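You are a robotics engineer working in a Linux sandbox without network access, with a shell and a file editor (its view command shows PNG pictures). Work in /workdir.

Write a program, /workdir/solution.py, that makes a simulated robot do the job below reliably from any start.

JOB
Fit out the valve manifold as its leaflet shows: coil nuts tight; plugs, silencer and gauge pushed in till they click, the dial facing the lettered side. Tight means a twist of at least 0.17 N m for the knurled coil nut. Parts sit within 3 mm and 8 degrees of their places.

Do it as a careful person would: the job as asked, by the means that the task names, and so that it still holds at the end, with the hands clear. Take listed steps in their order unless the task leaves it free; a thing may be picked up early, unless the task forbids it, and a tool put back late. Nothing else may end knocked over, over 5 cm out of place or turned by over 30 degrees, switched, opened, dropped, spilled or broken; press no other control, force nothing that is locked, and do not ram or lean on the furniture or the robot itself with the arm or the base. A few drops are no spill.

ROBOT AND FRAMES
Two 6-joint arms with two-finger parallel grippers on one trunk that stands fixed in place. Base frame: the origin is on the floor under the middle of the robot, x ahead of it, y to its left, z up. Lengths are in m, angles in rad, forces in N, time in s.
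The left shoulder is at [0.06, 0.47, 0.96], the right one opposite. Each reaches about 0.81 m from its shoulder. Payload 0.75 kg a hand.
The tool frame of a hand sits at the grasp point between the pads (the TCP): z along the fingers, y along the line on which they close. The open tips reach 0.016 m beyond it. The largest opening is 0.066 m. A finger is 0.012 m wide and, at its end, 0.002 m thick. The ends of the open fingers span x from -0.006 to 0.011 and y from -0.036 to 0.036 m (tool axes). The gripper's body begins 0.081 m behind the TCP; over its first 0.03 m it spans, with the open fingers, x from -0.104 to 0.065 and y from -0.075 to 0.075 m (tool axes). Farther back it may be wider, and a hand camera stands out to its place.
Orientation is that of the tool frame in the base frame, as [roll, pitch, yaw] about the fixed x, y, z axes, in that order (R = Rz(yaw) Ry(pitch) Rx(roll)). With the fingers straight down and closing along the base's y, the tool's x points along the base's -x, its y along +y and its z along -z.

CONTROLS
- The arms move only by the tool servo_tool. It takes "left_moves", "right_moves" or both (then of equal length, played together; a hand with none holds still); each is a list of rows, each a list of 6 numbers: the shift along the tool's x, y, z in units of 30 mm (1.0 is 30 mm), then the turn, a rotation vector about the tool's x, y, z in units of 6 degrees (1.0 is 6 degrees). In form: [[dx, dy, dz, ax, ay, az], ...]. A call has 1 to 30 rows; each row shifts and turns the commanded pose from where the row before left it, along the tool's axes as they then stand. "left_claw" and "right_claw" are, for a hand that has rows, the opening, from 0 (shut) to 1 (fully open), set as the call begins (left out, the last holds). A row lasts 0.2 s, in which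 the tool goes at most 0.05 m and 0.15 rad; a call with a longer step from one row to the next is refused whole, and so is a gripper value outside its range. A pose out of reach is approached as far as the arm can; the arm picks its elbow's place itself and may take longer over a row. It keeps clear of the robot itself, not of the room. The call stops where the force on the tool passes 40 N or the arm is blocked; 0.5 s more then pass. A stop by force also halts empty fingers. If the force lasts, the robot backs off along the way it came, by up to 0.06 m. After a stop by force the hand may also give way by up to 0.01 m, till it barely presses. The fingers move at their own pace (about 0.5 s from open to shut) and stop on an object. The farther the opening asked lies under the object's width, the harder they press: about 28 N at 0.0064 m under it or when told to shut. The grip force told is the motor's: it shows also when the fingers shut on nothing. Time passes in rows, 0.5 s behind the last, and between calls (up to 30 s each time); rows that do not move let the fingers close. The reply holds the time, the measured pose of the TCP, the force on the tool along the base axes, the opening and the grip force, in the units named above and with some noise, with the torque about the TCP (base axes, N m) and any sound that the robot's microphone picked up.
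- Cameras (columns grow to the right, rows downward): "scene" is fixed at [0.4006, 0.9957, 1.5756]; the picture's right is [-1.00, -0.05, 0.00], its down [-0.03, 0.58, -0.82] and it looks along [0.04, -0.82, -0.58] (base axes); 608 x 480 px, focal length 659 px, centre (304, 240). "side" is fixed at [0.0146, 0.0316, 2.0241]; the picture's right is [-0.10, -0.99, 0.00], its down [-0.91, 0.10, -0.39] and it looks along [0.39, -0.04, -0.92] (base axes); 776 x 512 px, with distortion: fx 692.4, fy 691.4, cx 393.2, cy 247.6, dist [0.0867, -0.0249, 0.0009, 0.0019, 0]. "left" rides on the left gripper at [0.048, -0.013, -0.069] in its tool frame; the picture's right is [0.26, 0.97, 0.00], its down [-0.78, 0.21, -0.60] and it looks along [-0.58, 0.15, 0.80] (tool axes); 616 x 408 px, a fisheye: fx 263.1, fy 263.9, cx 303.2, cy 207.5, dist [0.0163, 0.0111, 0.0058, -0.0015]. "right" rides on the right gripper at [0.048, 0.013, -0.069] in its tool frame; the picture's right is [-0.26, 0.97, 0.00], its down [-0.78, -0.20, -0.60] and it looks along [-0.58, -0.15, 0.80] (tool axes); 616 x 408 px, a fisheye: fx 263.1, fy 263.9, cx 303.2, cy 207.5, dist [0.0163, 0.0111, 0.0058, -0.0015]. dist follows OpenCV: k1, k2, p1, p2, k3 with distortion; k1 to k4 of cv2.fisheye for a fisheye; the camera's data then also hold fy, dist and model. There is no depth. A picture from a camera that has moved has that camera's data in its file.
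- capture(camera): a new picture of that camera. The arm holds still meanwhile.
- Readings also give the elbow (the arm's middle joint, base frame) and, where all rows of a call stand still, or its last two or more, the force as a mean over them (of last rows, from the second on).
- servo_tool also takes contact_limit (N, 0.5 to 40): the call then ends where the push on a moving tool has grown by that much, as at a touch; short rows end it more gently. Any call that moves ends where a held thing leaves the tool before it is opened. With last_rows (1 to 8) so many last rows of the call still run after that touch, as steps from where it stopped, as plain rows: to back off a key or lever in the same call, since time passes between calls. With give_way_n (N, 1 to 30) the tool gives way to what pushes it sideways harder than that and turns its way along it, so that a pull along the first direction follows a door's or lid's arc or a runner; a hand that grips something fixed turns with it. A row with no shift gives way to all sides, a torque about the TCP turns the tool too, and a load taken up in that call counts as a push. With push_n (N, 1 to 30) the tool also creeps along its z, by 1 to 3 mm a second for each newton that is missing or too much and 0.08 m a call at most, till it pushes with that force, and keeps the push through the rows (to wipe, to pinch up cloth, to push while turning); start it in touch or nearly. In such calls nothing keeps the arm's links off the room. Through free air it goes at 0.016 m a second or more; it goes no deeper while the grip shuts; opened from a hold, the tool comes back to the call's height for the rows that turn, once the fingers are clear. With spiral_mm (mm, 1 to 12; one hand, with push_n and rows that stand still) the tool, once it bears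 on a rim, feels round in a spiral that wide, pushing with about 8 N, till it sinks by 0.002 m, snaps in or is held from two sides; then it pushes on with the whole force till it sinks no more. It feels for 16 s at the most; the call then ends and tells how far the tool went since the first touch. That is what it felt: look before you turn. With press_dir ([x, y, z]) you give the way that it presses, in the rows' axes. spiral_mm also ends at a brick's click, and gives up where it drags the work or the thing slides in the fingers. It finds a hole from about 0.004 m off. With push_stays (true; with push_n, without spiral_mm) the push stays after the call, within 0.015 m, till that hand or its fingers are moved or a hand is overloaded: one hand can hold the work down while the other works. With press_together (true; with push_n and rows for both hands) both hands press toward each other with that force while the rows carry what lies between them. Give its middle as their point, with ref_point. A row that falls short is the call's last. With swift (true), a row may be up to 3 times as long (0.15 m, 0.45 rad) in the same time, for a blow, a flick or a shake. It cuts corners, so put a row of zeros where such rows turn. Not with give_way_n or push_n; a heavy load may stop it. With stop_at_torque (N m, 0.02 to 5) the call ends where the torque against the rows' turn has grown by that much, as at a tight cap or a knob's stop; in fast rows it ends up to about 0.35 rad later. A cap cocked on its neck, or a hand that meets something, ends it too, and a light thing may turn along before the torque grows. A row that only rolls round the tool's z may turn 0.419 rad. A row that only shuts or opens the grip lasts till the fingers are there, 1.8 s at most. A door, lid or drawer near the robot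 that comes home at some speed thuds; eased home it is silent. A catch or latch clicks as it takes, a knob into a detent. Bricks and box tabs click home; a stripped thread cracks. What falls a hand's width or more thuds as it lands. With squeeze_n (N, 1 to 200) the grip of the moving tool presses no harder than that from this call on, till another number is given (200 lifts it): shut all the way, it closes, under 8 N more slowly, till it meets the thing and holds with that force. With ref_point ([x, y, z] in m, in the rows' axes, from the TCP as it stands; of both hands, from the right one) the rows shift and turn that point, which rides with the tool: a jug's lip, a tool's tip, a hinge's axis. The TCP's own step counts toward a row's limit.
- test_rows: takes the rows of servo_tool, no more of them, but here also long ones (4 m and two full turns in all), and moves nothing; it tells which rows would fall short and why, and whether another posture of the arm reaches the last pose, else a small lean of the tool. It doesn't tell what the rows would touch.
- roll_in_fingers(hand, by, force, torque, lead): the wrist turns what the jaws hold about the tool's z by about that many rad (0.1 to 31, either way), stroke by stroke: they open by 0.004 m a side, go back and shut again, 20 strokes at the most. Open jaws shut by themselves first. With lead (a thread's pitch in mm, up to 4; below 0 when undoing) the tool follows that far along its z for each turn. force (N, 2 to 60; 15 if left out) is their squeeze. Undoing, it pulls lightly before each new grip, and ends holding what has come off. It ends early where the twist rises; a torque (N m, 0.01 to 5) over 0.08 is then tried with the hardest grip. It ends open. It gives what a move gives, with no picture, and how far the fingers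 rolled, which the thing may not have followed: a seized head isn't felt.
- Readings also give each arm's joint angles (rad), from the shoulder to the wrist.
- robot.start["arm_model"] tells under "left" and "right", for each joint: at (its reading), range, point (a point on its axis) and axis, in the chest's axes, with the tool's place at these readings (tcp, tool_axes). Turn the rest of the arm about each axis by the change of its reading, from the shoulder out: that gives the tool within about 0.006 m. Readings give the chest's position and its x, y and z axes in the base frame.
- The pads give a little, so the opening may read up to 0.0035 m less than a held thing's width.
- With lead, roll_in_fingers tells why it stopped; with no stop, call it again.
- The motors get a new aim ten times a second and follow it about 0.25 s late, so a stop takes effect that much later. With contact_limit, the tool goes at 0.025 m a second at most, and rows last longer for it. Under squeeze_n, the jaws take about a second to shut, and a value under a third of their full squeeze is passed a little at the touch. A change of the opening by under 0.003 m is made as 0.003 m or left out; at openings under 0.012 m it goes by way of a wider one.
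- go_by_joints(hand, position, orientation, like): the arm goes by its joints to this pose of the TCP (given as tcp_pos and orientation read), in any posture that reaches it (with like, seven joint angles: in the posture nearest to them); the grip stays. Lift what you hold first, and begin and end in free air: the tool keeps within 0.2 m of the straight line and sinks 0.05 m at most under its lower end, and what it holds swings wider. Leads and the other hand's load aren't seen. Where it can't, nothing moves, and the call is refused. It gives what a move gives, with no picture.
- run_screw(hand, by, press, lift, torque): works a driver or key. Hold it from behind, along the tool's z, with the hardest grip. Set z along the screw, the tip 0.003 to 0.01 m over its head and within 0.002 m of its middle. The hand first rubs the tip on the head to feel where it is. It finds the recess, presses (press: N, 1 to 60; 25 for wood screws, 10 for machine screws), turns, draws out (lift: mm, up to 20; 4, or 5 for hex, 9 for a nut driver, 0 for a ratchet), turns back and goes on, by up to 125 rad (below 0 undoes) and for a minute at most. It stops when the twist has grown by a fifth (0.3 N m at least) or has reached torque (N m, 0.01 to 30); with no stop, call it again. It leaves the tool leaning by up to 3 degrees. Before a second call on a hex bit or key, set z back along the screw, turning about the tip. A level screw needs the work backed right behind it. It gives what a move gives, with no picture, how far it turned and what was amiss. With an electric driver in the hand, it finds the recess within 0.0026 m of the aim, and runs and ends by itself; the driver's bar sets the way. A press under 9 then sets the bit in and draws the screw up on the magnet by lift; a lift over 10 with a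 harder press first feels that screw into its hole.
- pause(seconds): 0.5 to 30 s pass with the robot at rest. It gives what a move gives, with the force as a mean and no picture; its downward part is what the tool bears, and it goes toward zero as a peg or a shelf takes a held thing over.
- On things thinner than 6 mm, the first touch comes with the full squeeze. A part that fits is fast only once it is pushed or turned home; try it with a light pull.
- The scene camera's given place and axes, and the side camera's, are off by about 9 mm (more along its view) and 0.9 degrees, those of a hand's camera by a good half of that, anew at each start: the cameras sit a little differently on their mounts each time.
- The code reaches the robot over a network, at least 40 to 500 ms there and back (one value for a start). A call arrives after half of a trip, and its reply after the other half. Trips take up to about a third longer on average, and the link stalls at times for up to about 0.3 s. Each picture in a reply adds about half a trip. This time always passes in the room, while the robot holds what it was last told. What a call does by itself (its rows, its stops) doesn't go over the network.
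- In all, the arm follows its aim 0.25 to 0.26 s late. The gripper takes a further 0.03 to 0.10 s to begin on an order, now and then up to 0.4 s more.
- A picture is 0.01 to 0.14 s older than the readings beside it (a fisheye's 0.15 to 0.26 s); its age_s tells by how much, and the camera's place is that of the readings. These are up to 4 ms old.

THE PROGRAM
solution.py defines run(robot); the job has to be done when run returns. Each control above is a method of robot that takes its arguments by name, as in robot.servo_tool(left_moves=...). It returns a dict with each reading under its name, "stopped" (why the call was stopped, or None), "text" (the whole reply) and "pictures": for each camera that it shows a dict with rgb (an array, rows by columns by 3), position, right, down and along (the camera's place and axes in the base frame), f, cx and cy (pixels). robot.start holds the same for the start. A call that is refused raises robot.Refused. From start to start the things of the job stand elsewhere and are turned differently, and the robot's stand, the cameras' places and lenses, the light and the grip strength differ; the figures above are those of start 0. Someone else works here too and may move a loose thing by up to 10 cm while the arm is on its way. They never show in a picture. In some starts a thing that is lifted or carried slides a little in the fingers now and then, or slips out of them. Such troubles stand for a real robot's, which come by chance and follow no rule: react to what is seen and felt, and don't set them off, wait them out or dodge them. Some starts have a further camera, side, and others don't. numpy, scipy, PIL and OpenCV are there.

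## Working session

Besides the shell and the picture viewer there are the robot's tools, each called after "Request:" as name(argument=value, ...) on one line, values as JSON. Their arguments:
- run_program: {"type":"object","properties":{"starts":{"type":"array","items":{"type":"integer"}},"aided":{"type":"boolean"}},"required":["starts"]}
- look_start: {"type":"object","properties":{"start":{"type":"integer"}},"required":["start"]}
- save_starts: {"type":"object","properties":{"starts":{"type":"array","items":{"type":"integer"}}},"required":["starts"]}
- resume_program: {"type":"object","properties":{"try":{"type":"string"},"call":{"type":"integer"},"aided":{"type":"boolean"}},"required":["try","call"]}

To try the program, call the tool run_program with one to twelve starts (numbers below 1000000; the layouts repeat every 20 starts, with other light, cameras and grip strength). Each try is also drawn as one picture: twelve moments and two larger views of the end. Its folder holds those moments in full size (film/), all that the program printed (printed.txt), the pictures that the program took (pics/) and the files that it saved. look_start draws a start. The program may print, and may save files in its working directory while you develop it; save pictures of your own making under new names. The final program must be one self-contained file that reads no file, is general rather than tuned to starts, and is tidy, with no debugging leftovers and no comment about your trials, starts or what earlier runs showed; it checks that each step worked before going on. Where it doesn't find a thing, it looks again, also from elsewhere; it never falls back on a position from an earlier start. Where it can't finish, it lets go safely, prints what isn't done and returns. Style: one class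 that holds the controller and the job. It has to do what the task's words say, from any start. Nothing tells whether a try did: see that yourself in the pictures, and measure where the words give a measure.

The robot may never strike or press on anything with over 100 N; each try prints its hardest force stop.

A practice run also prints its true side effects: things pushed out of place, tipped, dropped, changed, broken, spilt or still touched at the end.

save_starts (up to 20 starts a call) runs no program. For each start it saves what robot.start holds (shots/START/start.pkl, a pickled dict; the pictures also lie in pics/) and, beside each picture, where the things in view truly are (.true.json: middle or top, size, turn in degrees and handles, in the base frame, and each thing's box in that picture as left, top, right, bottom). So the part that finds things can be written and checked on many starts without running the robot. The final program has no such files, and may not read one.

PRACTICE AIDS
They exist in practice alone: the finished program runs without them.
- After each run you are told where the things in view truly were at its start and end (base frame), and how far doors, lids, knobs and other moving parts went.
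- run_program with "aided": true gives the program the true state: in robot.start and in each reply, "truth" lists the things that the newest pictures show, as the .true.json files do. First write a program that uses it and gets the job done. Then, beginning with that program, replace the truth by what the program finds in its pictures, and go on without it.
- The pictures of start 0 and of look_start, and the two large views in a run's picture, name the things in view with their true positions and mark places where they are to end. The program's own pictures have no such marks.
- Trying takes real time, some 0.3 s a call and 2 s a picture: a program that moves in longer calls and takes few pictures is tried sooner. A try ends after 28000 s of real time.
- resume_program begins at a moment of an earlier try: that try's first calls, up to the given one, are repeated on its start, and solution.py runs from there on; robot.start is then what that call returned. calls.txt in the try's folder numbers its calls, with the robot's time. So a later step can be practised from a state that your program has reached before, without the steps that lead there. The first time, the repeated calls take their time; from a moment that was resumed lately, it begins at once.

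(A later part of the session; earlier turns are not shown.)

```bash
cd /workdir/dev; ls; wc -l geo.py vis.py det.py kin.py ctl.py job1.py job2.py xt.py rec.py dbg.py; ls /tmp/bash_jobs.1000/56378f76c466/; cat /tmp/bash_jobs.1000/56378f76c466/stdout | tail -80
```

```text
a10.py
a2.py
a3.py
a4.py
a5.py
a6.py
a7.py
a8.py
a9.py
armerr.pkl
armerr.py
armerr2.py
b.py
b2.py
ba0.py
core.py
ctl.py
dbg.py
det.py
devtools.py
drop.py
e1.py
e2.py
e3.py
e4.py
ed.py
explib.py
final.py
final_solution.py
fing0.py
fing1.py
fitm.py
fitp.py
fitp_left.pkl
fitp_right.pkl
geo.py
job1.py
job2.py
kin.py
m0.pkl
mk.sh
mont.py
old
pb.sh
pic.py
rec.py
res.sh
sh.sh
sum.sh
t1.py
t10.py
t11.py
t12.py
t13.py
t14.py
t15.py
t16.py
t17.py
t18.py
t19.py
t2.py
t20.py
t3.py
t4.py
t5.py
t6.py
t7.py
t8.py
t9.py
tau.pkl
tr.sh
v.sh
vis.py
x1.py
x2.py
x3.py
x4.py
x5.py
xd.py
xh.py
xp.py
xt.py
zoom.py
   279 geo.py
   221 vis.py
   205 det.py
   135 kin.py
   256 ctl.py
   136 job1.py
   575 job2.py
     4 xt.py
    20 rec.py
    49 dbg.py
  1880 total
pid
stderr
stdout
waiter
```

```bash
cd /workdir/dev; cat job2.py
```

```text
    # ------------------------------------------------------------ finding the parts

    def missing(self, kind):
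        """How many parts of this kind are neither fitted nor known to lie somewhere."""
        return kind.count - sum(thing.kind is kind for thing in self.fitted() + self.loose)

    def lose(self, part):
        """Forget a loose part: it has to be found anew, beginning where it was."""
        self.loose = [other for other in self.loose if other is not part]
        self.lost_at = part.pose[:3, 3]

    def surface(self, point):
        """The height of what a part would lie on there."""
        x, y, _ = np.abs(apply(inverse(self.manifold()), point)) / MM
        if x < 48 and y < 88:
            return self.state[14] + BLOCK_TOP * MM
        on_holder = self.holder_spots and np.all((point > np.min(self.holder_spots, 0) - HOLDER_RIM)[:2]
                                                 & (point < np.max(self.holder_spots, 0) + HOLDER_RIM)[:2])
        return self.state[14] + (PLUG.waits if on_holder else 0)

    def spots(self, view, kind, covers, fallen):
        """Where parts of this kind may be, by colour and size: the points on which they would rest."""
        eye, spots = view.pose[:3, 3], []
        middle = kind.radius if fallen else max(kind.height - kind.radius, kind.height / 2)
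        for sight in likely_sights(view, kind, self.state[14] + middle + PLUG.waits, covers):
            for level in self.state[14] + np.array([BLOCK_TOP * MM, PLUG.waits, 0] if fallen else [kind.waits]):
                point = eye + sight * (level + middle - eye[2]) / sight[2]
                if self.surface(point) > level - 5 * MM:
                    break
            in_sight = not hidden(covers, np.zeros(3), apply(inverse(view.pose), [point]), 1.0 * MM)[0]
            if in_sight and np.all(np.abs((point - self.home[:3, 3])[:2] - WORK_AREA[0]) < WORK_AREA[1]):
                spots.append(point - middle * UP)
        return spots

    def keep_part(self, view, covers, kind, fit, examined=False):
        """Keep a fit that is good and isn't of a known part. Returns whether it was kept."""
        self.note('spot', kind.name, fit.pose[:3, 3] * 1000, tilt(fit.pose) / DEG, fit.support, getattr(fit, 'like', 0), fit.count)
        new = all(np.linalg.norm((fit.pose - part.pose)[:3, 3]) > 12 * MM for part in self.loose)
        possible = (lowest(kind.shape, fit.pose) > self.state[14] - 18 * MM
                 and clearance(moved(kind.shape, fit.pose), moved(self.body, self.manifold())) > -7 * MM)
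        if fit.support > 0.7 and new and possible and self.missing(kind) > 0:
            upended = not kind.tube and tilt(fit.pose) > 135 * DEG  # that only counts if its markings say so
            pose = right_way_up(view, kind, fit.pose @ kind.upended if upended else fit.pose, covers)
            self.loose.append(loose_part(kind, pose, disturbed=self.taken[kind.name] > 0, examined=examined))
            return True
        return False

    def spot_standing(self, arm, view, kind):
        """Note the parts of this kind that a picture shows standing as the kit has them."""
        for spot in self.spots(view, kind, self.covers(arm, view), fallen=False)[:6]:
            if self.missing(kind) > 0:
                guesses = [upright(spot, yaw) for yaw in YAWS[:1 if kind.round else None]]
                covers = self.covers(arm, view)
                fit = fit_part(view, kind.shape, guesses, (15, 15, 2), (1, 1, 15), covers)
                if self.keep_part(view, covers, kind, fit) and kind.tube and not self.taken[kind.name]:
                    self.holder_spots.append(fit.pose[:3, 3])

    def spot_fallen(self, arm, kind, spot):
        """Look closely at a spot for a part of this kind, however it may stand or lie."""
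        obstacles = self.obstacles()
        tools = [frame(spot + (60 * MM + kind.height) * UP + turn([0, 0, yaw]) @ [-0.08 * np.tan(lean), 0, 0],
                       hand_axes(yaw, lean)) for yaw in YAWS[::2] for lean in np.array([0, 20, 35]) * DEG]
        cost, tool = min(((self.ease(arm, tool, OPEN, obstacles), tool) for tool in tools), key=lambda pair: pair[0])
        if np.isfinite(cost):
            self.travel(arm, tool, OPEN)
            view = self.look(arm)
            covers, missing = self.covers(arm, view), self.missing(kind)
            if kind.tube:
                self.spot_standing(arm, view, kind)
            nearby = [other for other in self.spots(view, kind, covers, fallen=True)
                      if np.linalg.norm(other - spot) < 45 * MM]
            for foot in nearby[:2]:
                if self.missing(kind) == missing:
                    fit = fit_fallen(view, kind, foot, covers)
                    self.note_fit(kind.name, view, kind.whole, inverse(view.pose) @ fit.pose, covers, fit)
                    self.keep_part(view, covers, kind, fit, examined=True)

    def find_part(self, arm, kind):
        """The nearest loose part of this kind, or None. While some are missing, the hand looks over the mat."""
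        side, examined = np.sign(arm.points[0, 1]), []
        places = [self.home[:3, 3] + (x, side * y, 0) for x, y in ((0, 0.22), (-0.1, 0.28), (0.08, 0.2), (0, 0.08))]
        places.insert(1, self.state[12:15].copy())
        if self.lost_at is not None:
            places.insert(0, np.r_[self.lost_at[:2], self.state[14]])
        lookouts = [pose for poses in zip(*[self.viewpoints(arm, place) for place in places]) for pose in poses]
        for index, pose in enumerate(lookouts[:14]):
            if self.missing(kind) > 0:
                self.travel(arm, pose, OPEN)
                view = self.look(arm)
                for other in (PLUG, SILENCER, GAUGE) if kind.tube else (COIL, NUT):
                    if other.tube or not self.taken[other.name]:
                        self.spot_standing(arm, view, other)
                if index or self.taken[kind.name]:
                    for spot in self.spots(view, kind, self.covers(arm, view), fallen=True)[:3]:
                        fresh = sum(np.linalg.norm(spot - other) < 15 * MM for other in examined) < 2
                        if self.missing(kind) > 0 and fresh and len(examined) < 10:
                            examined.append(spot)
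                            self.spot_fallen(arm, kind, spot)
        self.lost_at = None
        return min((part for part in self.loose if part.kind is kind), default=None,
                   key=lambda part: np.linalg.norm(part.pose[:2, 3] - self.state[12:14]))

    def sight_part(self, arm, part):
        """Look at a loose part from close by. Returns whether it is still there."""
        view, kind = self.look(arm), part.kind
        covers = self.covers(arm, view, part)
        standing = abs(part.pose[2, 2]) > np.cos(4 * DEG)
        shape = kind.shape if standing else kind.whole
        fit = fit_part(view, shape, [part.pose], (6, 6, 3), (0.7, 0.7, 6) if standing else (3, 3, 6), covers,
                       radius=24, alike=0.25)
        self.note_fit(kind.name, view, shape, inverse(view.pose) @ fit.pose, covers, fit)
        if fit.support > 0.55:
            pose = untwisted(fit.pose, part.pose) if kind.round else fit.pose
            part.pose = right_way_up(view, kind, pose, covers)
            if part.pose is not pose:
                raise Trouble("the %s lies the other way up" % kind.name)
        return fit.support > 0.55

    def sight_held(self, arm, view):
        """Find how the part sits in the fingers. It may have slid along them, or turned between them."""
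        kind, held = arm.held.kind, arm.held
        from_tool = Record(**{**vars(view), "pose": inverse(arm.mount)})
        guesses = [frame((0, 0, depth * MM)) @ held.pose for depth in (0, 5)]
        fit = fit_part(from_tool, kind.whole, guesses, (3, 0.4, 3), (0.5, 4, 0.5), view.covers, radius=16,
                       alike=0.25)
        self.note_fit('held ' + kind.name, view, kind.whole, arm.mount @ fit.pose, view.covers, fit)
        self.note('   held change', step_of(inverse(held.pose) @ fit.pose) / np.repeat([MM, DEG], 3))
        if fit.support > 0.5:
            held.pose = fit.pose

    def sight_seat(self, arm, seat):
        """The pose of the part in a seat, relative to the seat; None if it shows none from any side."""
        kind = seat.kind
        for pose in [None] + list(self.viewpoints(arm, self.state[12:15].copy()))[::-1][:2]:
            if pose is not None:
                self.travel(arm, pose, OPEN)
            view = self.look(arm)
            seen = self.see_manifold(arm, view)
            place = (self.manifold() if seen is None else seen) @ seat.pose
            covers = self.covers(arm, view)
            guesses = [raised(place, share * kind.meets) @ upright((0, 0, 0), yaw) for share in (0, 0.3, 0.8)
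                       for yaw in YAWS[:1 if kind.round else None:2]]
            fit = fit_part(view, kind.shape, guesses, (0.5, 0.5, 5), (1.5, 1.5, 12), covers)
            if fit.support < 0.55 and kind.round:
                guesses = [raised(place, kind.meets) @ frame(axes=turn(turn([0, 0, yaw]) @ [lean * DEG, 0, 0]))
                           for yaw in YAWS[::3] for lean in (12, 25)]
                fit = fit_part(view, kind.shape, guesses, (2, 2, 4), (8, 8, 1), covers)
            self.note_fit('seated ' + kind.name, view, kind.shape, inverse(view.pose) @ fit.pose, covers, fit)
            self.note('SEATED', seat.name, step_of(inverse(place) @ fit.pose) / np.repeat([MM, DEG], 3))
            if fit.support > 0.55 and np.linalg.norm((fit.pose - place)[:2, 3]) < 4 * MM:
                return inverse(place) @ fit.pose
        return None

    # ------------------------------------------------------------ taking and carrying a part

    def ease(self, arm, tool, opening, obstacles, least_gap=1.5 * MM):
        """What it costs to have the hand there: infinite if it can't get there or touches something."""
        joints = self.joints_for(arm, tool)
        if joints is None or self.joints_for(arm, raised(tool, self.state[14] + CLEAR - tool[2, 3]), 0.03) is None:
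            return np.inf
        hand = moved(hand_shape(round(opening, 3)), tool)
        gap = min(clearance(hand, obstacles, 8 * MM), lowest(hand[-2:], np.eye(4)) - self.state[14])
        spare = min(joints[4] - STRAIGHT_WRIST, np.min(arm.limits[1] - joints), np.min(joints - arm.limits[0]))
        strain = abs(joints[5]) + 2 * abs(joints[3]) + 25 * max(0.85 - joints[2], 0) + 300 * max(0.13 - spare, 0)
        return strain + LEAN_COST * (np.pi - tilt(tool)) + (8 * MM - gap) / MM if gap > least_gap else np.inf

    def costing(self, arm, part, least_gap=1.5 * MM):
        """The ease of a tool pose and opening while this part is moved, as a function that remembers."""
        obstacles, known = self.obstacles(part), {}

        def ease(tool, opening):
            key = np.rint(1e4 * np.r_[tool.ravel(), opening]).astype(int).tobytes()
            if key not in known:
                known[key] = self.ease(arm, tool, opening, obstacles, least_gap)
            return known[key]
        return ease

    def take(self, arm, part, plan):
        """Close the fingers on the part, looking at it twice on the way down."""
        kind, part.pose = part.kind, plan.pose
        tool = part.pose @ plan.grasp
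        above = -lowest(kind.shape, frame(axes=DOWN) @ part.pose) - tool[2, 3] + TIP + 8 * MM
        self.travel(arm, raised(tool, above + 10 * MM), plan.opening)
        there, part.examined = self.sight_part(arm, part) or part.examined, False
        if there:
            tool = part.pose @ plan.grasp
            self.go(arm, raised(tool, above), raised(tool, 1.5 * MM), stride=0.005, rest=1)
            self.sight_part(arm, part)
            tool = part.pose @ plan.grasp
            for _ in range(2):
                self.note('   pick miss', step_of(inverse(tool) @ self.pose(arm)) / np.repeat([MM, DEG], 3))
                if np.abs((self.pose(arm) - tool)[:3, 3]).max() > 3 * MM:
                    self.go(arm, tool, stride=0.002, rest=1)
            if np.abs((self.pose(arm) - tool)[:3, 3]).max() > 6 * MM:
                raise Trouble("the fingers didn't get round the %s" % kind.name)
        self.lose(part)
        self.taken[kind.name] += 1
        if there:
            self.grip(arm, 0, rows=4)
        if not there or (arm.opening < 4 * MM if plan.rough else abs(arm.opening + 1 * MM - plan.width) > 4 * MM):
            raise Trouble("the %s isn't where it was" % kind.name)
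        self.lost_at, pose = None, inverse(self.pose(arm)) @ part.pose
        pose[1, 3] = inverse(plan.grasp)[1, 3]
        arm.held = Record(kind=kind, pose=pose, width=plan.width, rough=plan.rough, engaged=part.seat is not None,
                          clicked=part.seat is not None and part.seat.clicked)

    def rise(self, arm, height=45 * MM):
        self.go(arm, *[self.above(arm, self.pose(arm), level) for level in (15 * MM, height)], stride=0.012)

    def held_from(self, arm, place):
        """How far the held part's foot is from a place."""
        return (self.pose(arm) @ arm.held.pose - place)[:3, 3]

    def hold_at(self, arm, place, height, free=False):
        """Bring the held part to a height over a place; the soft arm presses it against whatever it meets.
        Returns the height that it gets to."""
        if arm.held.kind.round:
            place = untwisted(place, self.pose(arm) @ arm.held.pose)
        self.move(arm, raised(place, height) @ inverse(arm.held.pose), stride=0.004, rest=1, free=free)
        self.note('   at', self.held_from(arm, place) / MM)
        return self.held_from(arm, place)[2]

    def holds_fast(self, arm, place):
        """Whether the held part stays under a light pull."""
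        height = self.held_from(arm, place)[2]
        return self.hold_at(arm, place, height + 10 * MM) < height + 3.5 * MM

    def release(self, arm):
        """Open the fingers and lift the hand clear."""
        pose, arm.held = self.pose(arm), None
        self.grip(arm, arm.opening + 16 * MM)
        if np.linalg.norm((self.pose(arm) - pose)[:2, 3]) > 3 * MM:  # it sprang aside: a finger could hook the part
            self.go(arm, pose, stride=0.003)
        self.rise(arm)

    def free_places(self, arm, kind, rest, obstacles):
        """Poses of a part that rests that way on the clearest spots of the mat, on this arm's side."""
        side = np.sign(arm.points[0, 1])
        spots = [np.r_[self.home[:2, 3] + (x, side * y), self.state[14]] for x, y in FREE_SPOTS]
        room = [clearance([drum(*spot[:2] / MM, spot[2] / MM + np.array([0, 30]), 5, ANY)], obstacles, 35 * MM)
                for spot in spots]
        spots = [spot for spot, gap in zip(spots, room) if gap > max(room) - 5 * MM][:3]
        spins = (0, np.pi) if kind.round and abs(rest[2, 2]) < 0.7 else (0,)
        return [resting(kind, frame(axes=rest[:3, :3]), spot, yaw) @ upright((0, 0, 0), spin)
                for spot, yaw, spin in product(spots, YAWS[::2], spins)]
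< truncated lines 247-295 >
...nd, 12 * MM
        above = max(kind.meets + 20 * MM, (STEM_TOP + 8) * MM + kind.meets * bool(kind.tube) - turned[2, 3])
        self.travel(arm, raised(self.manifold() @ turned, above) @ inverse(arm.held.pose))
        for _ in range(6):
            view = self.look(arm)
            self.sight_held(arm, view)
            seen = self.see_manifold(arm, view)
            if seen is None:
                self.sight_manifold(arm)
            else:
                place = upright(apply(seen, turned[:3, 3]), heading(seen @ turned))
                self.note('   line', self.held_from(arm, place) / MM)
            if seen is None or np.linalg.norm(self.held_from(arm, place)[:2]) > 20 * MM:
                self.travel(arm, raised(self.manifold() @ turned, above) @ inverse(arm.held.pose))
                continue
            if self.hold_at(arm, place, kind.meets + over, free=True) > kind.meets + over + 7 * MM:
                raise Trouble("something is in the %s's way" % kind.name)
            if over < 12 * MM and np.linalg.norm(self.held_from(arm, place)[:2]) < 1.5 * MM:
                return place
            over = max(over - 4 * MM, 4 * MM)
        if seen is None or np.linalg.norm(self.held_from(arm, place)[:2]) > 3 * MM:
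            raise Trouble("the %s doesn't line up with its seat" % kind.name)
        return place

    def press(self, arm, force, **options):
        """Press the held part straight down, and take the pressure off again."""
        moves, up = arm.name + "_moves", self.pose(arm)[2, :3]
        reply = self.order("servo_tool", push_n=force, press_dir=(-up).tolist(), **{moves: [[0.0] * 6] * 10}, **options)
        if not reply["stopped"]:  # a stop at a touch brings the command back to where the hand is
            self.order("servo_tool", contact_limit=1, **{moves: [np.r_[-up / 30, 0, 0, 0].tolist()] * 6})
        for _ in range(3):
            if arm.force[2] > 7:
                lift = min(arm.force[2] - 3, 35) * MM  # the arm gives about a millimetre for each newton
                self.order("servo_tool", **{moves: [np.r_[up * lift / (90 * MM), 0, 0, 0].tolist()] * 3})

    def roll(self, arm, angle, pace=0.4, **options):
        """Turn the last joint alone, to this reading. Returns whether a twist ended the turn."""
        count = int(abs(arm.aim[5] - angle) / pace) + 1
        rows = [[0, 0, 0, 0, 0, (arm.aim[5] - angle) / count / (6 * DEG)]] * count
        arm.aim = np.r_[arm.aim[:5], angle]
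        return "torque" in (self.order("servo_tool", **{arm.name + "_moves": rows}, **options)["stopped"] or "")

    def slip_on(self, arm, place):
        """Let a coil down over its stem and between the two ribs. Returns whether it got there."""
        if not arm.held.engaged and self.hold_at(arm, place, 22 * MM) > 29 * MM:
            self.press(arm, 8, spiral_mm=4)
        arm.held.engaged = self.held_from(arm, place)[2] < 29 * MM
        return arm.held.engaged and any(self.hold_at(arm, place @ upright((0, 0, 0), swing * DEG), -6 * MM) < 2.2 * MM
                                        for swing in (0, 4, -4))

    def centre_on(self, arm, point):
        """Bring the open hand, pointing down, to a point."""
        for _ in range(3):
            if np.any(np.abs(self.pose(arm)[:3, 3] - point) > np.array([3.5, 3.5, 2.2]) * MM):
                self.go(arm, untwisted(frame(point, DOWN), self.pose(arm)), stride=0.004, rest=1)

    def screw_on(self, arm, place):
        """Start a nut on its thread and turn it, stroke by stroke. Returns whether it ended tight."""
        if self.hold_at(arm, place, 2 * MM) > NUT.meets + 5 * MM:
            raise Trouble("something is in the coil nut's way")
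        if arm.joints[5] < 1 - STROKE:
            self.roll(arm, 1.5 - STROKE)
        stopped = self.roll(arm, max(arm.joints[5] - np.pi, -STROKE), stop_at_torque=0.15)
        arm.held.engaged = self.holds_fast(arm, place)
        if not arm.held.engaged:
            return False
        self.relax(arm)
        width, arm.held = arm.held.width, None
        middle = place[:3, 3] + (NUT.waist + TIP - 2.5 * MM) * UP
        for _ in range(16):
            self.grip(arm, width + 14 * MM)
            if stopped:  # a nut that comes tight throws the hand aside
                self.centre_on(arm, middle)
            self.roll(arm, STROKE)
            self.centre_on(arm, middle)
            self.relax(arm, **{arm.name + "_claw": 0.0})
            if arm.opening < width - 4 * MM:
                raise Trouble("the coil nut isn't on its thread")
            if stopped and self.roll(arm, STROKE - 0.7, pace=0.05, stop_at_torque=TIGHT):
                return True
            stopped = self.roll(arm, -STROKE, stop_at_torque=0.15)
        return False

    def in_port(self, arm, place):
        """Whether the held part's tube end is in its port, to judge by where the hand is."""
        miss = self.held_from(arm, place)
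        return miss[2] < 6.5 * MM and np.linalg.norm(miss[:2]) < 4.5 * MM

    def push_in(self, arm, place, home):
        """Feel a tube end into its port and, if it is held as it should be, push it until it clicks."""
        held, (first, *further) = arm.held, arm.held.kind.pushes
        if not held.engaged:
            if self.hold_at(arm, place, held.kind.meets - 4 * MM) < held.kind.meets - 2 * MM:
                self.hold_at(arm, place, 3 * MM)
            if not self.in_port(arm, place):
                if np.linalg.norm(self.held_from(arm, place)[:2]) > 2.5 * MM:
                    return False
                self.press(arm, first if home else 5, spiral_mm=3.5)
            held.engaged = held.clicked or self.in_port(arm, place)
        if held.clicked or not (home and held.engaged):
            return home and held.engaged
        for force in further:
            if not held.clicked and self.held_from(arm, place)[2] > -4 * MM:
                self.press(arm, force)
                self.note('   felt', self.held_from(arm, place) / MM)
        held.engaged = held.clicked or self.holds_fast(arm, place)
        return held.engaged

    def plan_step(self, arm, ease, part, seat, places, spare=14 * MM):
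        """The best way to move a part straight to its seat, or else to one of the places; None if there is none."""
        kind, ways = part.kind, list(grasps(part.kind, part.pose))
        ends = [(self.manifold() @ seat.pose @ upright((0, 0, 0), yaw), 0 if kind.round or not yaw else 50)
                for yaw in YAWS[:None if kind.round or kind.tube and not part.seat else 1]]
        # After a mishap, the camera has to see by a coil's label that it is the right way up.
        safe = [way for way in ways
                if not (kind is COIL and part.disturbed) or (way.grasp @ inverse(arm.mount))[0, 3] < -35 * MM]
        plan = best_move(ease, safe, ends, spare, (8 if kind is NUT else 52) * DEG)
        if plan:
            return Record(direct=True, **vars(plan))
        plan = best_move(ease, ways, places, spare)
        return plan and Record(direct=False, **vars(plan))

    def way_stations(self, arm, ease, part, seat):
        """The free places from which the part can be got to its seat, each with the cost of that."""
        places, obstacles = [], self.obstacles(part)
        for rest in part.kind.rests:
            onward = [place for place in places if tilt(place[0]) < tilt(rest) - 10 * DEG]
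            if part.kind.tube or tilt(rest) < tilt(part.pose) + 45 * DEG:
                for pose in self.free_places(arm, part.kind, rest, obstacles):
                    plan = self.plan_step(arm, ease, loose_part(part.kind, pose, disturbed=True), seat, onward)
                    if plan:
                        places.append((pose, plan.cost + 40))
        return places

    def plan_fit(self, arm, part, seat):
        """How to move the part: to its seat, or else to a place from which that is easier; None if there's no way."""
        kind, ease = part.kind, self.costing(arm, part)
        plan = self.plan_step(arm, ease, part, seat, [])
        places = [] if plan or part.seat else self.way_stations(arm, ease, part, seat)
        for spare in (14 * MM, 6 * MM):
            plan = plan or self.plan_step(arm, ease, part, seat, places, spare)
        if not plan and not part.seat:
            places = [(pose, 0) for pose in self.free_places(arm, kind, part.pose, self.obstacles(part))]
            ways = rough_grasps(kind, part.pose, np.random.default_rng(self.taken[kind.name]))
            plan = best_move(self.costing(arm, part, least_gap=-1.5 * MM), ways, places, 8 * MM)
            plan = plan and Record(direct=False, **vars(plan))
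        if not plan:
            self.lose(part)
        return plan

    def fit(self, arm, seat):
        """One attempt to get a part into its seat. Returns whether it was felt to go home."""
        kind = seat.kind
        part = next((part for part in self.loose if part.seat is seat), None) or self.find_part(arm, kind)
        plan = part and self.plan_fit(arm, part, seat)
        if not plan:
            seat.setups.pop(0)
            raise Trouble("the %s hand %s" % (arm.name, "can't take it where it lies" if part else "sees none"))
        self.note('plan', plan.direct, 'ROUGH' * plan.rough, plan.cost, step_of(plan.grasp), plan.pose[:3, 3], round(tilt(plan.pose) / DEG), '->', plan.end[:3, 3], round(tilt(plan.end) / DEG))
        turned = inverse(self.manifold()) @ plan.end
        home = tilt(plan.grasp) > 150 * DEG and (kind.round or abs(heading(turned)) < DEG)
        self.take(arm, part, plan)
        if not plan.direct:
            self.rise(arm)
            self.put_down(arm, plan.end)
            seat.setups = setups(arm.index)
            return False
        for _ in range(4):
            if arm.held.engaged:
                place = self.manifold() @ turned
                place[:2, 3] += self.held_from(arm, place)[:2]
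                if not kind.round:
                    self.hold_at(arm, place, self.held_from(arm, place)[2] + 1 * MM)
            else:
                self.rise(arm)
                seat.approached = True
                place = self.line_up(arm, turned)
            held = arm.held
            done = (self.push_in(arm, place, home) if kind.tube else
                    self.screw_on(arm, place) if kind is NUT else self.slip_on(arm, place))
            if held.engaged:
                seat.clicked = held.clicked
                self.release(arm)
                return done
        raise Trouble("the %s doesn't go on" % kind.name)

    def check(self, arm, seat, done):
        """Look at a seat: its part is fitted, or is to be taken hold of again, or isn't there."""
        self.loose = [part for part in self.loose if part.seat is not seat]
        found = self.sight_seat(arm, seat)
        if found is None:
            seat.approached = seat.clicked = False
            self.lost_at = apply(self.manifold(), seat.pose[:3, 3]) if self.lost_at is None else self.lost_at
        elif done and found[2, 3] < 2.3 * MM and (seat.kind.round or abs(heading(found)) < 6 * DEG):
            seat.filled = True
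        else:
            self.loose.append(loose_part(seat.kind, self.manifold() @ seat.pose @ found, seat=seat))

    def fill(self, seat):
        """One round of work on a seat. Returns whether that is at an end: its part is fitted, or can't be had."""
        if not seat.setups:
            return True
        hand, site = seat.setups[0]
        arm, station = self.arms[hand], upright(STATIONS[site] + (self.state[14],), 0)
        if np.linalg.norm((station - self.manifold())[:2, 3]) > 25 * MM:
            self.bring(station)
        self.park(self.arms[1 - hand])
        unchecked = seat.approached and not any(part.seat is seat for part in self.loose)
        done = not unchecked and self.fit(arm, seat)
        if seat.approached:
            self.check(arm, seat, done)
        return seat.filled

    # ------------------------------------------------------------ the job

    def first_sights(self):
        """Pictures that may show the manifold: those of the start, then new ones with the hands elsewhere."""
        fixed = [name for name in ("scene", "side") if name in self.robot.start["pictures"]]
        yield from (make_view(self.robot.start["pictures"][name]) for name in fixed)
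        for arm in self.arms:
            self.park(arm)
        for (x, y), arm in product(((0.42, 0.04), (0.36, -0.06), (0.42, 0.2), (0.48, 0.1)), self.arms):
            spot = [x, y * np.sign(arm.points[0, 1]), self.state[14] + PARKED]
            self.travel(arm, frame(spot, hand_axes(0, 20 * DEG)), OPEN)
            yield self.look(arm)
            self.park(arm)
            yield from (make_view(self.robot.capture(camera=name)["pictures"][name]) for name in fixed)

    def find_work(self):
        """Get a first sight of the manifold."""
        for view in self.first_sights():
            fit = find_manifold(view, view.pose, self.body)
            if fit is not None:
                pose = view.pose @ fit.pose
                self.state[12:] = np.r_[pose[:3, 3], heading(pose)]
                return
        raise Trouble("the manifold is not to be seen")

    def bring(self, station):
        """Slide the manifold to where an arm can work on it from above: first along the mat's edge if it
        lies farther back."""
        corner = upright((station[0, 3], *self.state[13:15]), 0)
        self.slide_manifold(*[corner] * bool(self.state[12] > station[0, 3] + 40 * MM), station)
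        self.checkpoint('LR'[int(station[1, 3] < 0)])

    def fit_out(self):
        self.persist("finding the manifold", self.find_work)
        self.stand_clear()
        for arm in self.arms:
            self.persist("surveying", self.survey, arm)
        self.home = self.manifold()
        self.checkpoint('a')
        self.fit_all()

    def fit_all(self):
        for seat in self.seats:
            if seat.filled: continue  # DEBUG
            self.persist("fitting the " + seat.name, self.fill, seat, tries=20)
            if not seat.filled:
                raise Trouble("no %s is to be had" % seat.kind.name)
            self.checkpoint(seat.name.replace(' ', ''))

    def put_back(self):
        if self.home is not None and not self.lies_at(self.home, NEAR_HOME):
            self.slide_manifold(self.home, pushing=True)

    def stand_clear(self):
        for arm in self.arms:
            self.park(arm)

    def work(self):
        """Do the job, put the manifold back, and say what is left undone."""
        for step in (self.fit_out, lambda: self.persist("putting the manifold back", self.put_back),
                     lambda: self.persist("clearing the hands", self.stand_clear)):
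            try:
                step()
            except Trouble as trouble:
                print("Given up: %s" % trouble)
        for seat in self.seats:
            if not seat.filled:
                print("Not done: %s" % seat.name)
```

```bash
cd /workdir/dev; sed -n 245,298p job2.py; ps aux | grep t20 | head
```

```text
        return [resting(kind, frame(axes=rest[:3, :3]), spot, yaw) @ upright((0, 0, 0), spin)
                for spot, yaw, spin in product(spots, YAWS[::2], spins)]

    def put_down(self, arm, place):
        """Carry the held part to a place on the mat and leave it there. After a rough grasp it has to be found anew."""
        self.travel(arm, raised(place, 25 * MM) @ inverse(arm.held.pose))
        self.sight_held(arm, self.look(arm))
        self.hold_at(arm, place, -3 * MM)
        place = frame(self.held_from(arm, place) * [1, 1, 0]) @ place
        if arm.held.rough:
            self.lost_at = place[:3, 3]
        else:
            self.loose.append(loose_part(arm.held.kind, place, disturbed=True))
        self.release(arm)

    def let_go(self, arm):
        """After a mishap: set down what the hand carries, open it and lift it clear."""
        if arm.held is None or arm.held.engaged:
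            return self.release(arm)
        self.rise(arm)
        held, obstacles = arm.held, self.obstacles()
        options = [(self.ease(arm, pose @ inverse(held.pose), arm.opening, obstacles) + 60 * tilt(pose), pose)
                   for rest in held.kind.rests + [self.pose(arm) @ held.pose]
                   for pose in self.free_places(arm, held.kind, rest, obstacles)]
        held.rough = True
        self.put_down(arm, min(options, key=lambda option: option[0])[1])

    def recover(self):
        """Empty and lift the hands that a mishap has left among the things."""
        for arm in self.arms if self.shaken else ():
            if arm.held is not None or self.pose(arm)[2, 3] < self.state[14] + CLEAR - 10 * MM:
                self.let_go(arm)
        self.shaken = False

    def persist(self, name, step, *arguments, tries=3):
        """Take a step, and take it again where it goes wrong or reports that it isn't finished."""
        for _ in range(tries):
            try:
                self.recover()
                if step(*arguments) is not False:
                    return
            except (Trouble, self.robot.Refused) as trouble:
                print("%s: %s" % (name, trouble))
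                self.shaken = True
        raise Trouble("%s doesn't succeed" % name)

    # ------------------------------------------------------------ fitting a part

    def line_up(self, arm, turned):
        """Hold the part just over where it first meets the manifold. Returns its place in the room."""
        kind, over = arm.held.kind, 12 * MM
        above = max(kind.meets + 20 * MM, (STEM_TOP + 8) * MM + kind.meets * bool(kind.tube) - turned[2, 3])
        self.travel(arm, raised(self.manifold() @ turned, above) @ inverse(arm.held.pose))
        for _ in range(6):
agent    11566  0.0  0.0   4320  2676 ?        S    08:11   0:00 grep t20
```

```bash
cd /workdir/dev; cat det.py; cat t20.py
```

```text
# ---------------------------------------------------------------- finding things in a whole picture

def blue_spots(view):
    """The middles of the blue patches in a picture, largest first."""
    red, green, blue = cv2.split(cv2.GaussianBlur(view.rgb, (0, 0), 1.0))
    mask = (blue - red > 0.33 * blue + 6) & (blue > 1.05 * green)
    _, _, stats, _ = cv2.connectedComponentsWithStats(mask.astype(np.uint8))
    stats = sorted((s for s in stats[1:] if s[4] >= 8), key=lambda s: -s[4])[:14]
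    return np.array([s[:2] + (s[2:4] - 1) / 2 for s in stats]).reshape(-1, 2)


def find_manifold(view, camera, shape, covers=()):
    """The manifold's pose in the camera's frame, from its row of blue rings; None if it isn't there."""
    spots = blue_spots(view)
    if len(spots) < 3:
        return None
    rings = np.array([(x, y, PORT_TOP) for x, y, _ in PORTS.values()]) * MM
    sights = rays(view, spots) @ camera[:3, :3].T
    below = np.flatnonzero(sights[:, 2] < -0.15)
    guesses = []
    for i, j in permutations(below, 2):
        first, last = sights[i] / -sights[i, 2], sights[j] / -sights[j, 2]
        for a, b in ((0, 3), (0, 2), (1, 3)):
            height = (rings[a, 1] - rings[b, 1]) / np.linalg.norm(first - last)
            pose = upright((0, 0, 0), np.arctan2(*(first - last)[1::-1]) - np.pi / 2)
            pose[:3, 3] = camera[:3, 3] + height * first - apply(pose, rings[a])
            pose = inverse(camera) @ pose
            expected = project(view, apply(pose, rings))
            misses = np.linalg.norm(expected[:, None] - spots, axis=2).min(1) / np.linalg.norm(spots[i] - spots[j])
            if np.sum(misses < 0.06) >= 3 and 0.04 < height < 1.6:
                guesses.append((np.minimum(misses, 0.06).sum(), pose))
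    best = None
    for _, pose in sorted(guesses, key=lambda guess: guess[0])[:4]:
        pivot = frame(rings.mean(0))
        leans = [pose @ pivot @ frame(axes=turn([0, a * DEG, 0])) @ inverse(pivot) for a in (-6, -3, 0, 3, 6)]
        fit = locate(view, shape, pose, spread(15, 5), covers, radius=6, variants=leans)
        fit = refine(view, shape, fit.pose, pose, spread(15, 5), covers)
        if best is None or fit.support > best.support:
            best = fit
        if best.support > 0.75:
            break
    return best if best is not None and best.support > 0.55 else None


def tint_mask(view, tint):
    """How much each pixel looks like the tint, from 0 to 1."""
    if tint not in view.masks:
        red, green, blue = cv2.split(cv2.GaussianBlur(view.rgb, (0, 0), 1.0) + 4)
        if tint == RED:
            share = (1 - np.maximum(green, blue) / red - 0.25) / 0.2
        elif tint == BRASS:
            share = np.minimum((1 - blue / green - 0.1) / 0.15, (red / green - 0.88) / 0.1)
            share = np.minimum(share, (green / red - 0.5) / 0.1)
        else:
            share = (0.7 - (view.grey + 4) / np.percentile(view.grey + 4, 70)) / 0.2
        view.masks[tint] = np.clip(share, 0, 1).astype(np.float32)
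    return view.masks[tint]


def explained(sights, tint, covers):
    """Which sights (in the camera's frame) end on a known thing of this tint."""
    eye, flat = np.zeros(3), sights.reshape(-1, 3)
    alike = depths([part for part in covers if part.tint == tint], eye, flat, 1.5 * MM)
    others = depths([part for part in covers if part.tint != tint], eye, flat, -1 * MM)
    return (alike < others).reshape(sights.shape[:-1])


def likely_sights(view, kind, level, covers):
    """The directions, likeliest first, of patches with the part's colour and the size it has at that level."""
    pixels = np.stack(np.meshgrid(np.arange(0, view.size[0], 2), np.arange(0, view.size[1], 2)), -1)
    sights = rays(view, pixels)
    known = cv2.resize(explained(sights, kind.tint, covers).astype(np.float32), tuple(view.size))
    sights = sights @ view.pose[:3, :3].T
    reach = (view.pose[2, 3] - level) / np.maximum(-sights[..., 2], 1e-3)
    radius = view.focal[0] * kind.radius / np.maximum(reach, 0.03)
    mask = tint_mask(view, kind.tint)
    if kind.tint == DARK:  # a dial or a label counts with what surrounds it
        _, labels, stats, _ = cv2.connectedComponentsWithStats((mask == 0).astype(np.uint8), connectivity=4)
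        mask = np.maximum(mask, (labels > 0) & (stats[labels, 4] < 5 * radius.max() ** 2))
    mask = mask * (1 - known)

    def ring(share):
        spots = [(pixels + share * radius[..., None] * [np.cos(a), np.sin(a)]).astype(np.float32)
                 for a in np.arange(12) * np.pi / 6]
        return np.mean([cv2.remap(mask, spot, None, cv2.INTER_LINEAR) for spot in spots], 0)

    scores = cv2.GaussianBlur((ring(0.5) + 2 * ring(0.85)) / 3 - 0.7 * ring(1.7), (0, 0), 1.5)
    scores[(reach > 0.5) | ~in_picture(view, pixels, 12)] = 0
    rows, columns = np.nonzero((scores >= cv2.dilate(scores, np.ones((9, 9), np.uint8))) & (scores > 0.15))
    return sights[rows, columns][np.argsort(-scores[rows, columns])]


def likeness(view, shape, pose, covers):
    """How much of a shape (pose in the camera's frame) has its own colours in the picture."""
    solids, eye = moved([part for part in shape if part.tint < ANY], pose), np.zeros(3)
    corners = project(view, np.vstack([part.edges[:, :3] for part in solids]))
    pixels = np.stack(np.meshgrid(*np.linspace(corners.min(0), corners.max(0), 18).T), -1).reshape(-1, 2)
    sights = rays(view, pixels)
    entries = np.array([entry(part, eye, sights) for part in solids])
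    own = np.flatnonzero((entries.min(0) < depths(covers, eye, sights, 1.0 * MM)) & in_picture(view, pixels))
    columns, rows = np.rint(pixels[own]).astype(int).T
    tints, grey = np.array([part.tint for part in solids])[entries.argmin(0)[own]], view.grey[rows, columns] + 4
    shares = np.zeros(len(own))
    for tint in set(tints) - {LIGHT}:
        shares[tints == tint] = tint_mask(view, tint)[rows, columns][tints == tint]
    if np.any(tints == DARK):  # dials and labels are light by comparison with their housings
        lightness = grey / np.median(grey[tints == DARK])
        shares = np.where(tints == LIGHT, np.clip(lightness - 2, 0, 1), shares)
    return float(np.mean(shares)) if len(own) else 0.0


def fit_part(view, shape, guesses, shift, angle, covers, radius=12, alike=0.6):
    """Fit a part near the best of some guesses. These, and the doubts (mm, degrees), are in the room's axes.
    The support is marked down where less than the share `alike` of the part has its own colours."""
    variants = [inverse(view.pose) @ guess for guess in guesses]
    found = [match + (pose,) for pose in variants for match in slide(view, shape, pose, radius, covers, 2)]
    fits = []
    for _, pose, variant in sorted(found, key=lambda match: -match[0])[:3 + len(guesses) // 8]:
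        axes = np.kron(np.eye(2), (view.pose @ variant)[:3, :3])
        fit = refine(view, shape, pose, variant, axes.T @ spread(shift, angle) @ axes, covers)
        fit.like = likeness(view, shape, fit.pose, covers)
        fit.merit = fit.support * fit.like * fit.count ** 0.25
        fit.support *= min(fit.like / alike, 1)
        fits.append(fit)
    best = max(fits, key=lambda fit: fit.merit, default=None)
    if best is None or best.count < 20:
        return Record(pose=guesses[0], support=0.0, merit=0.0, count=0)
    best.pose = view.pose @ best.pose
    return best


def fit_fallen(view, kind, spot, covers):
    """Fit a part that lies over a spot: on one of its sides, or else leaning in whatever way."""
    guesses = [resting(kind, rest, spot, yaw) for rest in kind.rests
               for yaw in YAWS[:1 if kind.round and abs(rest[2, 2]) > 0.9 else None]]
    best = fit_part(view, kind.whole, guesses, (15, 15, 5), (6, 6, 15), covers, radius=20)
    middle, chance = frame(kind.waist * UP), np.random.default_rng(0)
    for scatter in (90, 30, 15, 10):
        if best.support < 0.8 and (scatter == 90 or best.support > 0.25):
            turns = chance.normal(0, scatter * DEG, (30 + scatter * (1 if kind.round else 3), 3))
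            guesses = [best.pose @ middle @ frame(axes=turn(vector)) @ inverse(middle) for vector in turns]
            fit = fit_part(view, kind.whole, guesses, (15, 15, 10), 20, covers, radius=16)
            best = max(best, fit, key=lambda fit: fit.merit)
    return best


def face_shades(view, pose, points, normal, covers, least_slant, tint=LIGHT):
    """The picture's brightness (or other tint) at points (mm) on a part's face; None unless that is in plain sight."""
    pose = inverse(view.pose) @ pose
    points = apply(pose, points * MM)
    middle, pixels = points.reshape(-1, 3).mean(0), project(view, points)
    if (np.linalg.norm(middle) > 0.2 or -unit(middle) @ pose[:3, :3] @ normal < np.sin(least_slant)
            or not in_picture(view, pixels).all() or hidden(covers, np.zeros(3), points.reshape(-1, 3)).mean() > 0.1):
        return None
    return map_coordinates(view.channels[tint] + 4, [pixels[..., 1], pixels[..., 0]], order=1)


def label_inverted(view, pose, covers):
    """Whether a coil's label sits low and has the gap in its writing on the wrong side."""
    y, z = np.meshgrid(np.arange(-8, 8.1, 0.5), np.arange(9, 25, 0.5))
    shades = face_shades(view, pose, np.stack([np.full_like(y, -15.8), y, z], -1), [-1, 0, 0], covers, 10 * DEG)
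    if shades is None:
        return False
    writing = (z > 13) & (z < 20)
    gap = shades[writing & (np.abs(y + 2.2) < 0.6)].mean() - shades[writing & (np.abs(y - 2.2) < 0.6)].mean()
    return gap + shades[z > 21.5].mean() - shades[z < 12].mean() < -0.2 * np.ptp(shades)


def nut_inverted(view, pose, covers):
    """Whether a nut shows its collar where its smooth top should be, or the reverse."""
    angle, radius = np.meshgrid(YAWS, np.arange(5.8, 10.4, 0.3))
    ring = np.stack([radius * np.cos(angle), radius * np.sin(angle), np.full_like(angle, 13.3)], -1)
    for facing, smooth in ((pose, True), (pose @ NUT.upended, False)):
        shades = face_shades(view, facing, ring, UP, covers, 35 * DEG)
        if shades is not None:
            trend = np.polynomial.polynomial.polyfit(radius[:, 0], shades, 1)
            roughness = np.std(shades - trend[0] - trend[1] * radius, 0) / shades.mean(0)
            return (np.median(roughness) < 0.025) != smooth
    return False


def needle(view, pose, covers):
    """What the place of a gauge's dial shows: None unless that is in plain sight; else whether it has a red needle,
    and by how much the gauge is turned about the dial's axis, going by that needle."""
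    grid = np.stack(np.meshgrid(*[np.arange(-15, 15.1, 0.4)] * 2), -1).reshape(-1, 2)
    grid = grid[np.linalg.norm(grid, axis=1) < 15]
    points = np.c_[np.zeros(len(grid)), grid] + DIAL
    reds, greys = (face_shades(view, pose, points, [-1, 0, 0], covers, 20 * DEG, tint) for tint in (RED, LIGHT))
    if reds is None:
        return None
    redness = (reds - 4 - np.median(reds - 4) * greys / np.median(greys)) / np.median(greys)
    weights = np.clip(redness - 0.4 * redness.max(), 0, None) + 1e-9
    middle = np.average(grid, 0, weights)
    spreads, axes = np.linalg.eigh(np.cov(grid.T, aweights=weights))
    y, z = axes[:, 1] * np.sign(axes[:, 1] @ middle)
    return Record(found=redness.max() > 0.05 and spreads[1] > 5 * spreads[0] and 4 < spreads[1] < 30,
                  roll=wrap(np.arctan2(z, y) - NEEDLE), top=redness.max(), spreads=spreads, middle=middle)


def right_way_up(view, kind, pose, covers):
    """The pose, turned over if the part's markings show that it lies the other way up."""
    inverted = label_inverted(view, pose, covers) if kind is COIL else kind is NUT and nut_inverted(view, pose, covers)
    return pose @ kind.upended if inverted else pose
from devtools import *
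import glob,sys,re
def one(run):
    out=[]
    try: F=run_fits(run)
    except Exception as e: return []
    L=open('/workdir/runs/%s/dbg.txt'%run).read()
    sup={int(a):float(b) for a,b in re.findall(r'^fit(\d+) .*gauge sup (\S+)',L,re.M)}
    for n,(name,pose,v) in F.items():
        if 'gauge' in name and sup[n]>(0.69 if name=='gauge' else 0.5):
            r=[needle(v,p,v.covers) for p in (pose,pose@upright((-.0007,0,0),np.pi))]
            for k,x in enumerate(r):
                if x is not None: out.append((run,n,name[0],k,x.found,x.roll/DEG,x.top,*x.spreads))
    return out
if __name__=='__main__':
    from multiprocessing import Pool
    R=sum(Pool(2).map(one,[d.split('/')[-1] for d in sorted(glob.glob('/workdir/runs/039*')+glob.glob('/workdir/runs/04[01]*'))]),[])
    pickle.dump(R,open('/tmp/R.pkl','wb'))
    print(Counter((r[3],bool(r[4])) for r in R))
    for r in R:
        if r[3]==1 or not r[4] or abs(r[5])>8: print(r[0][:3],r[0][9:],r[1],r[2],'back' if r[3] else 'front',r[4],'%.0f %.2f %.1f %.1f'%r[5:],end=' | ')
```

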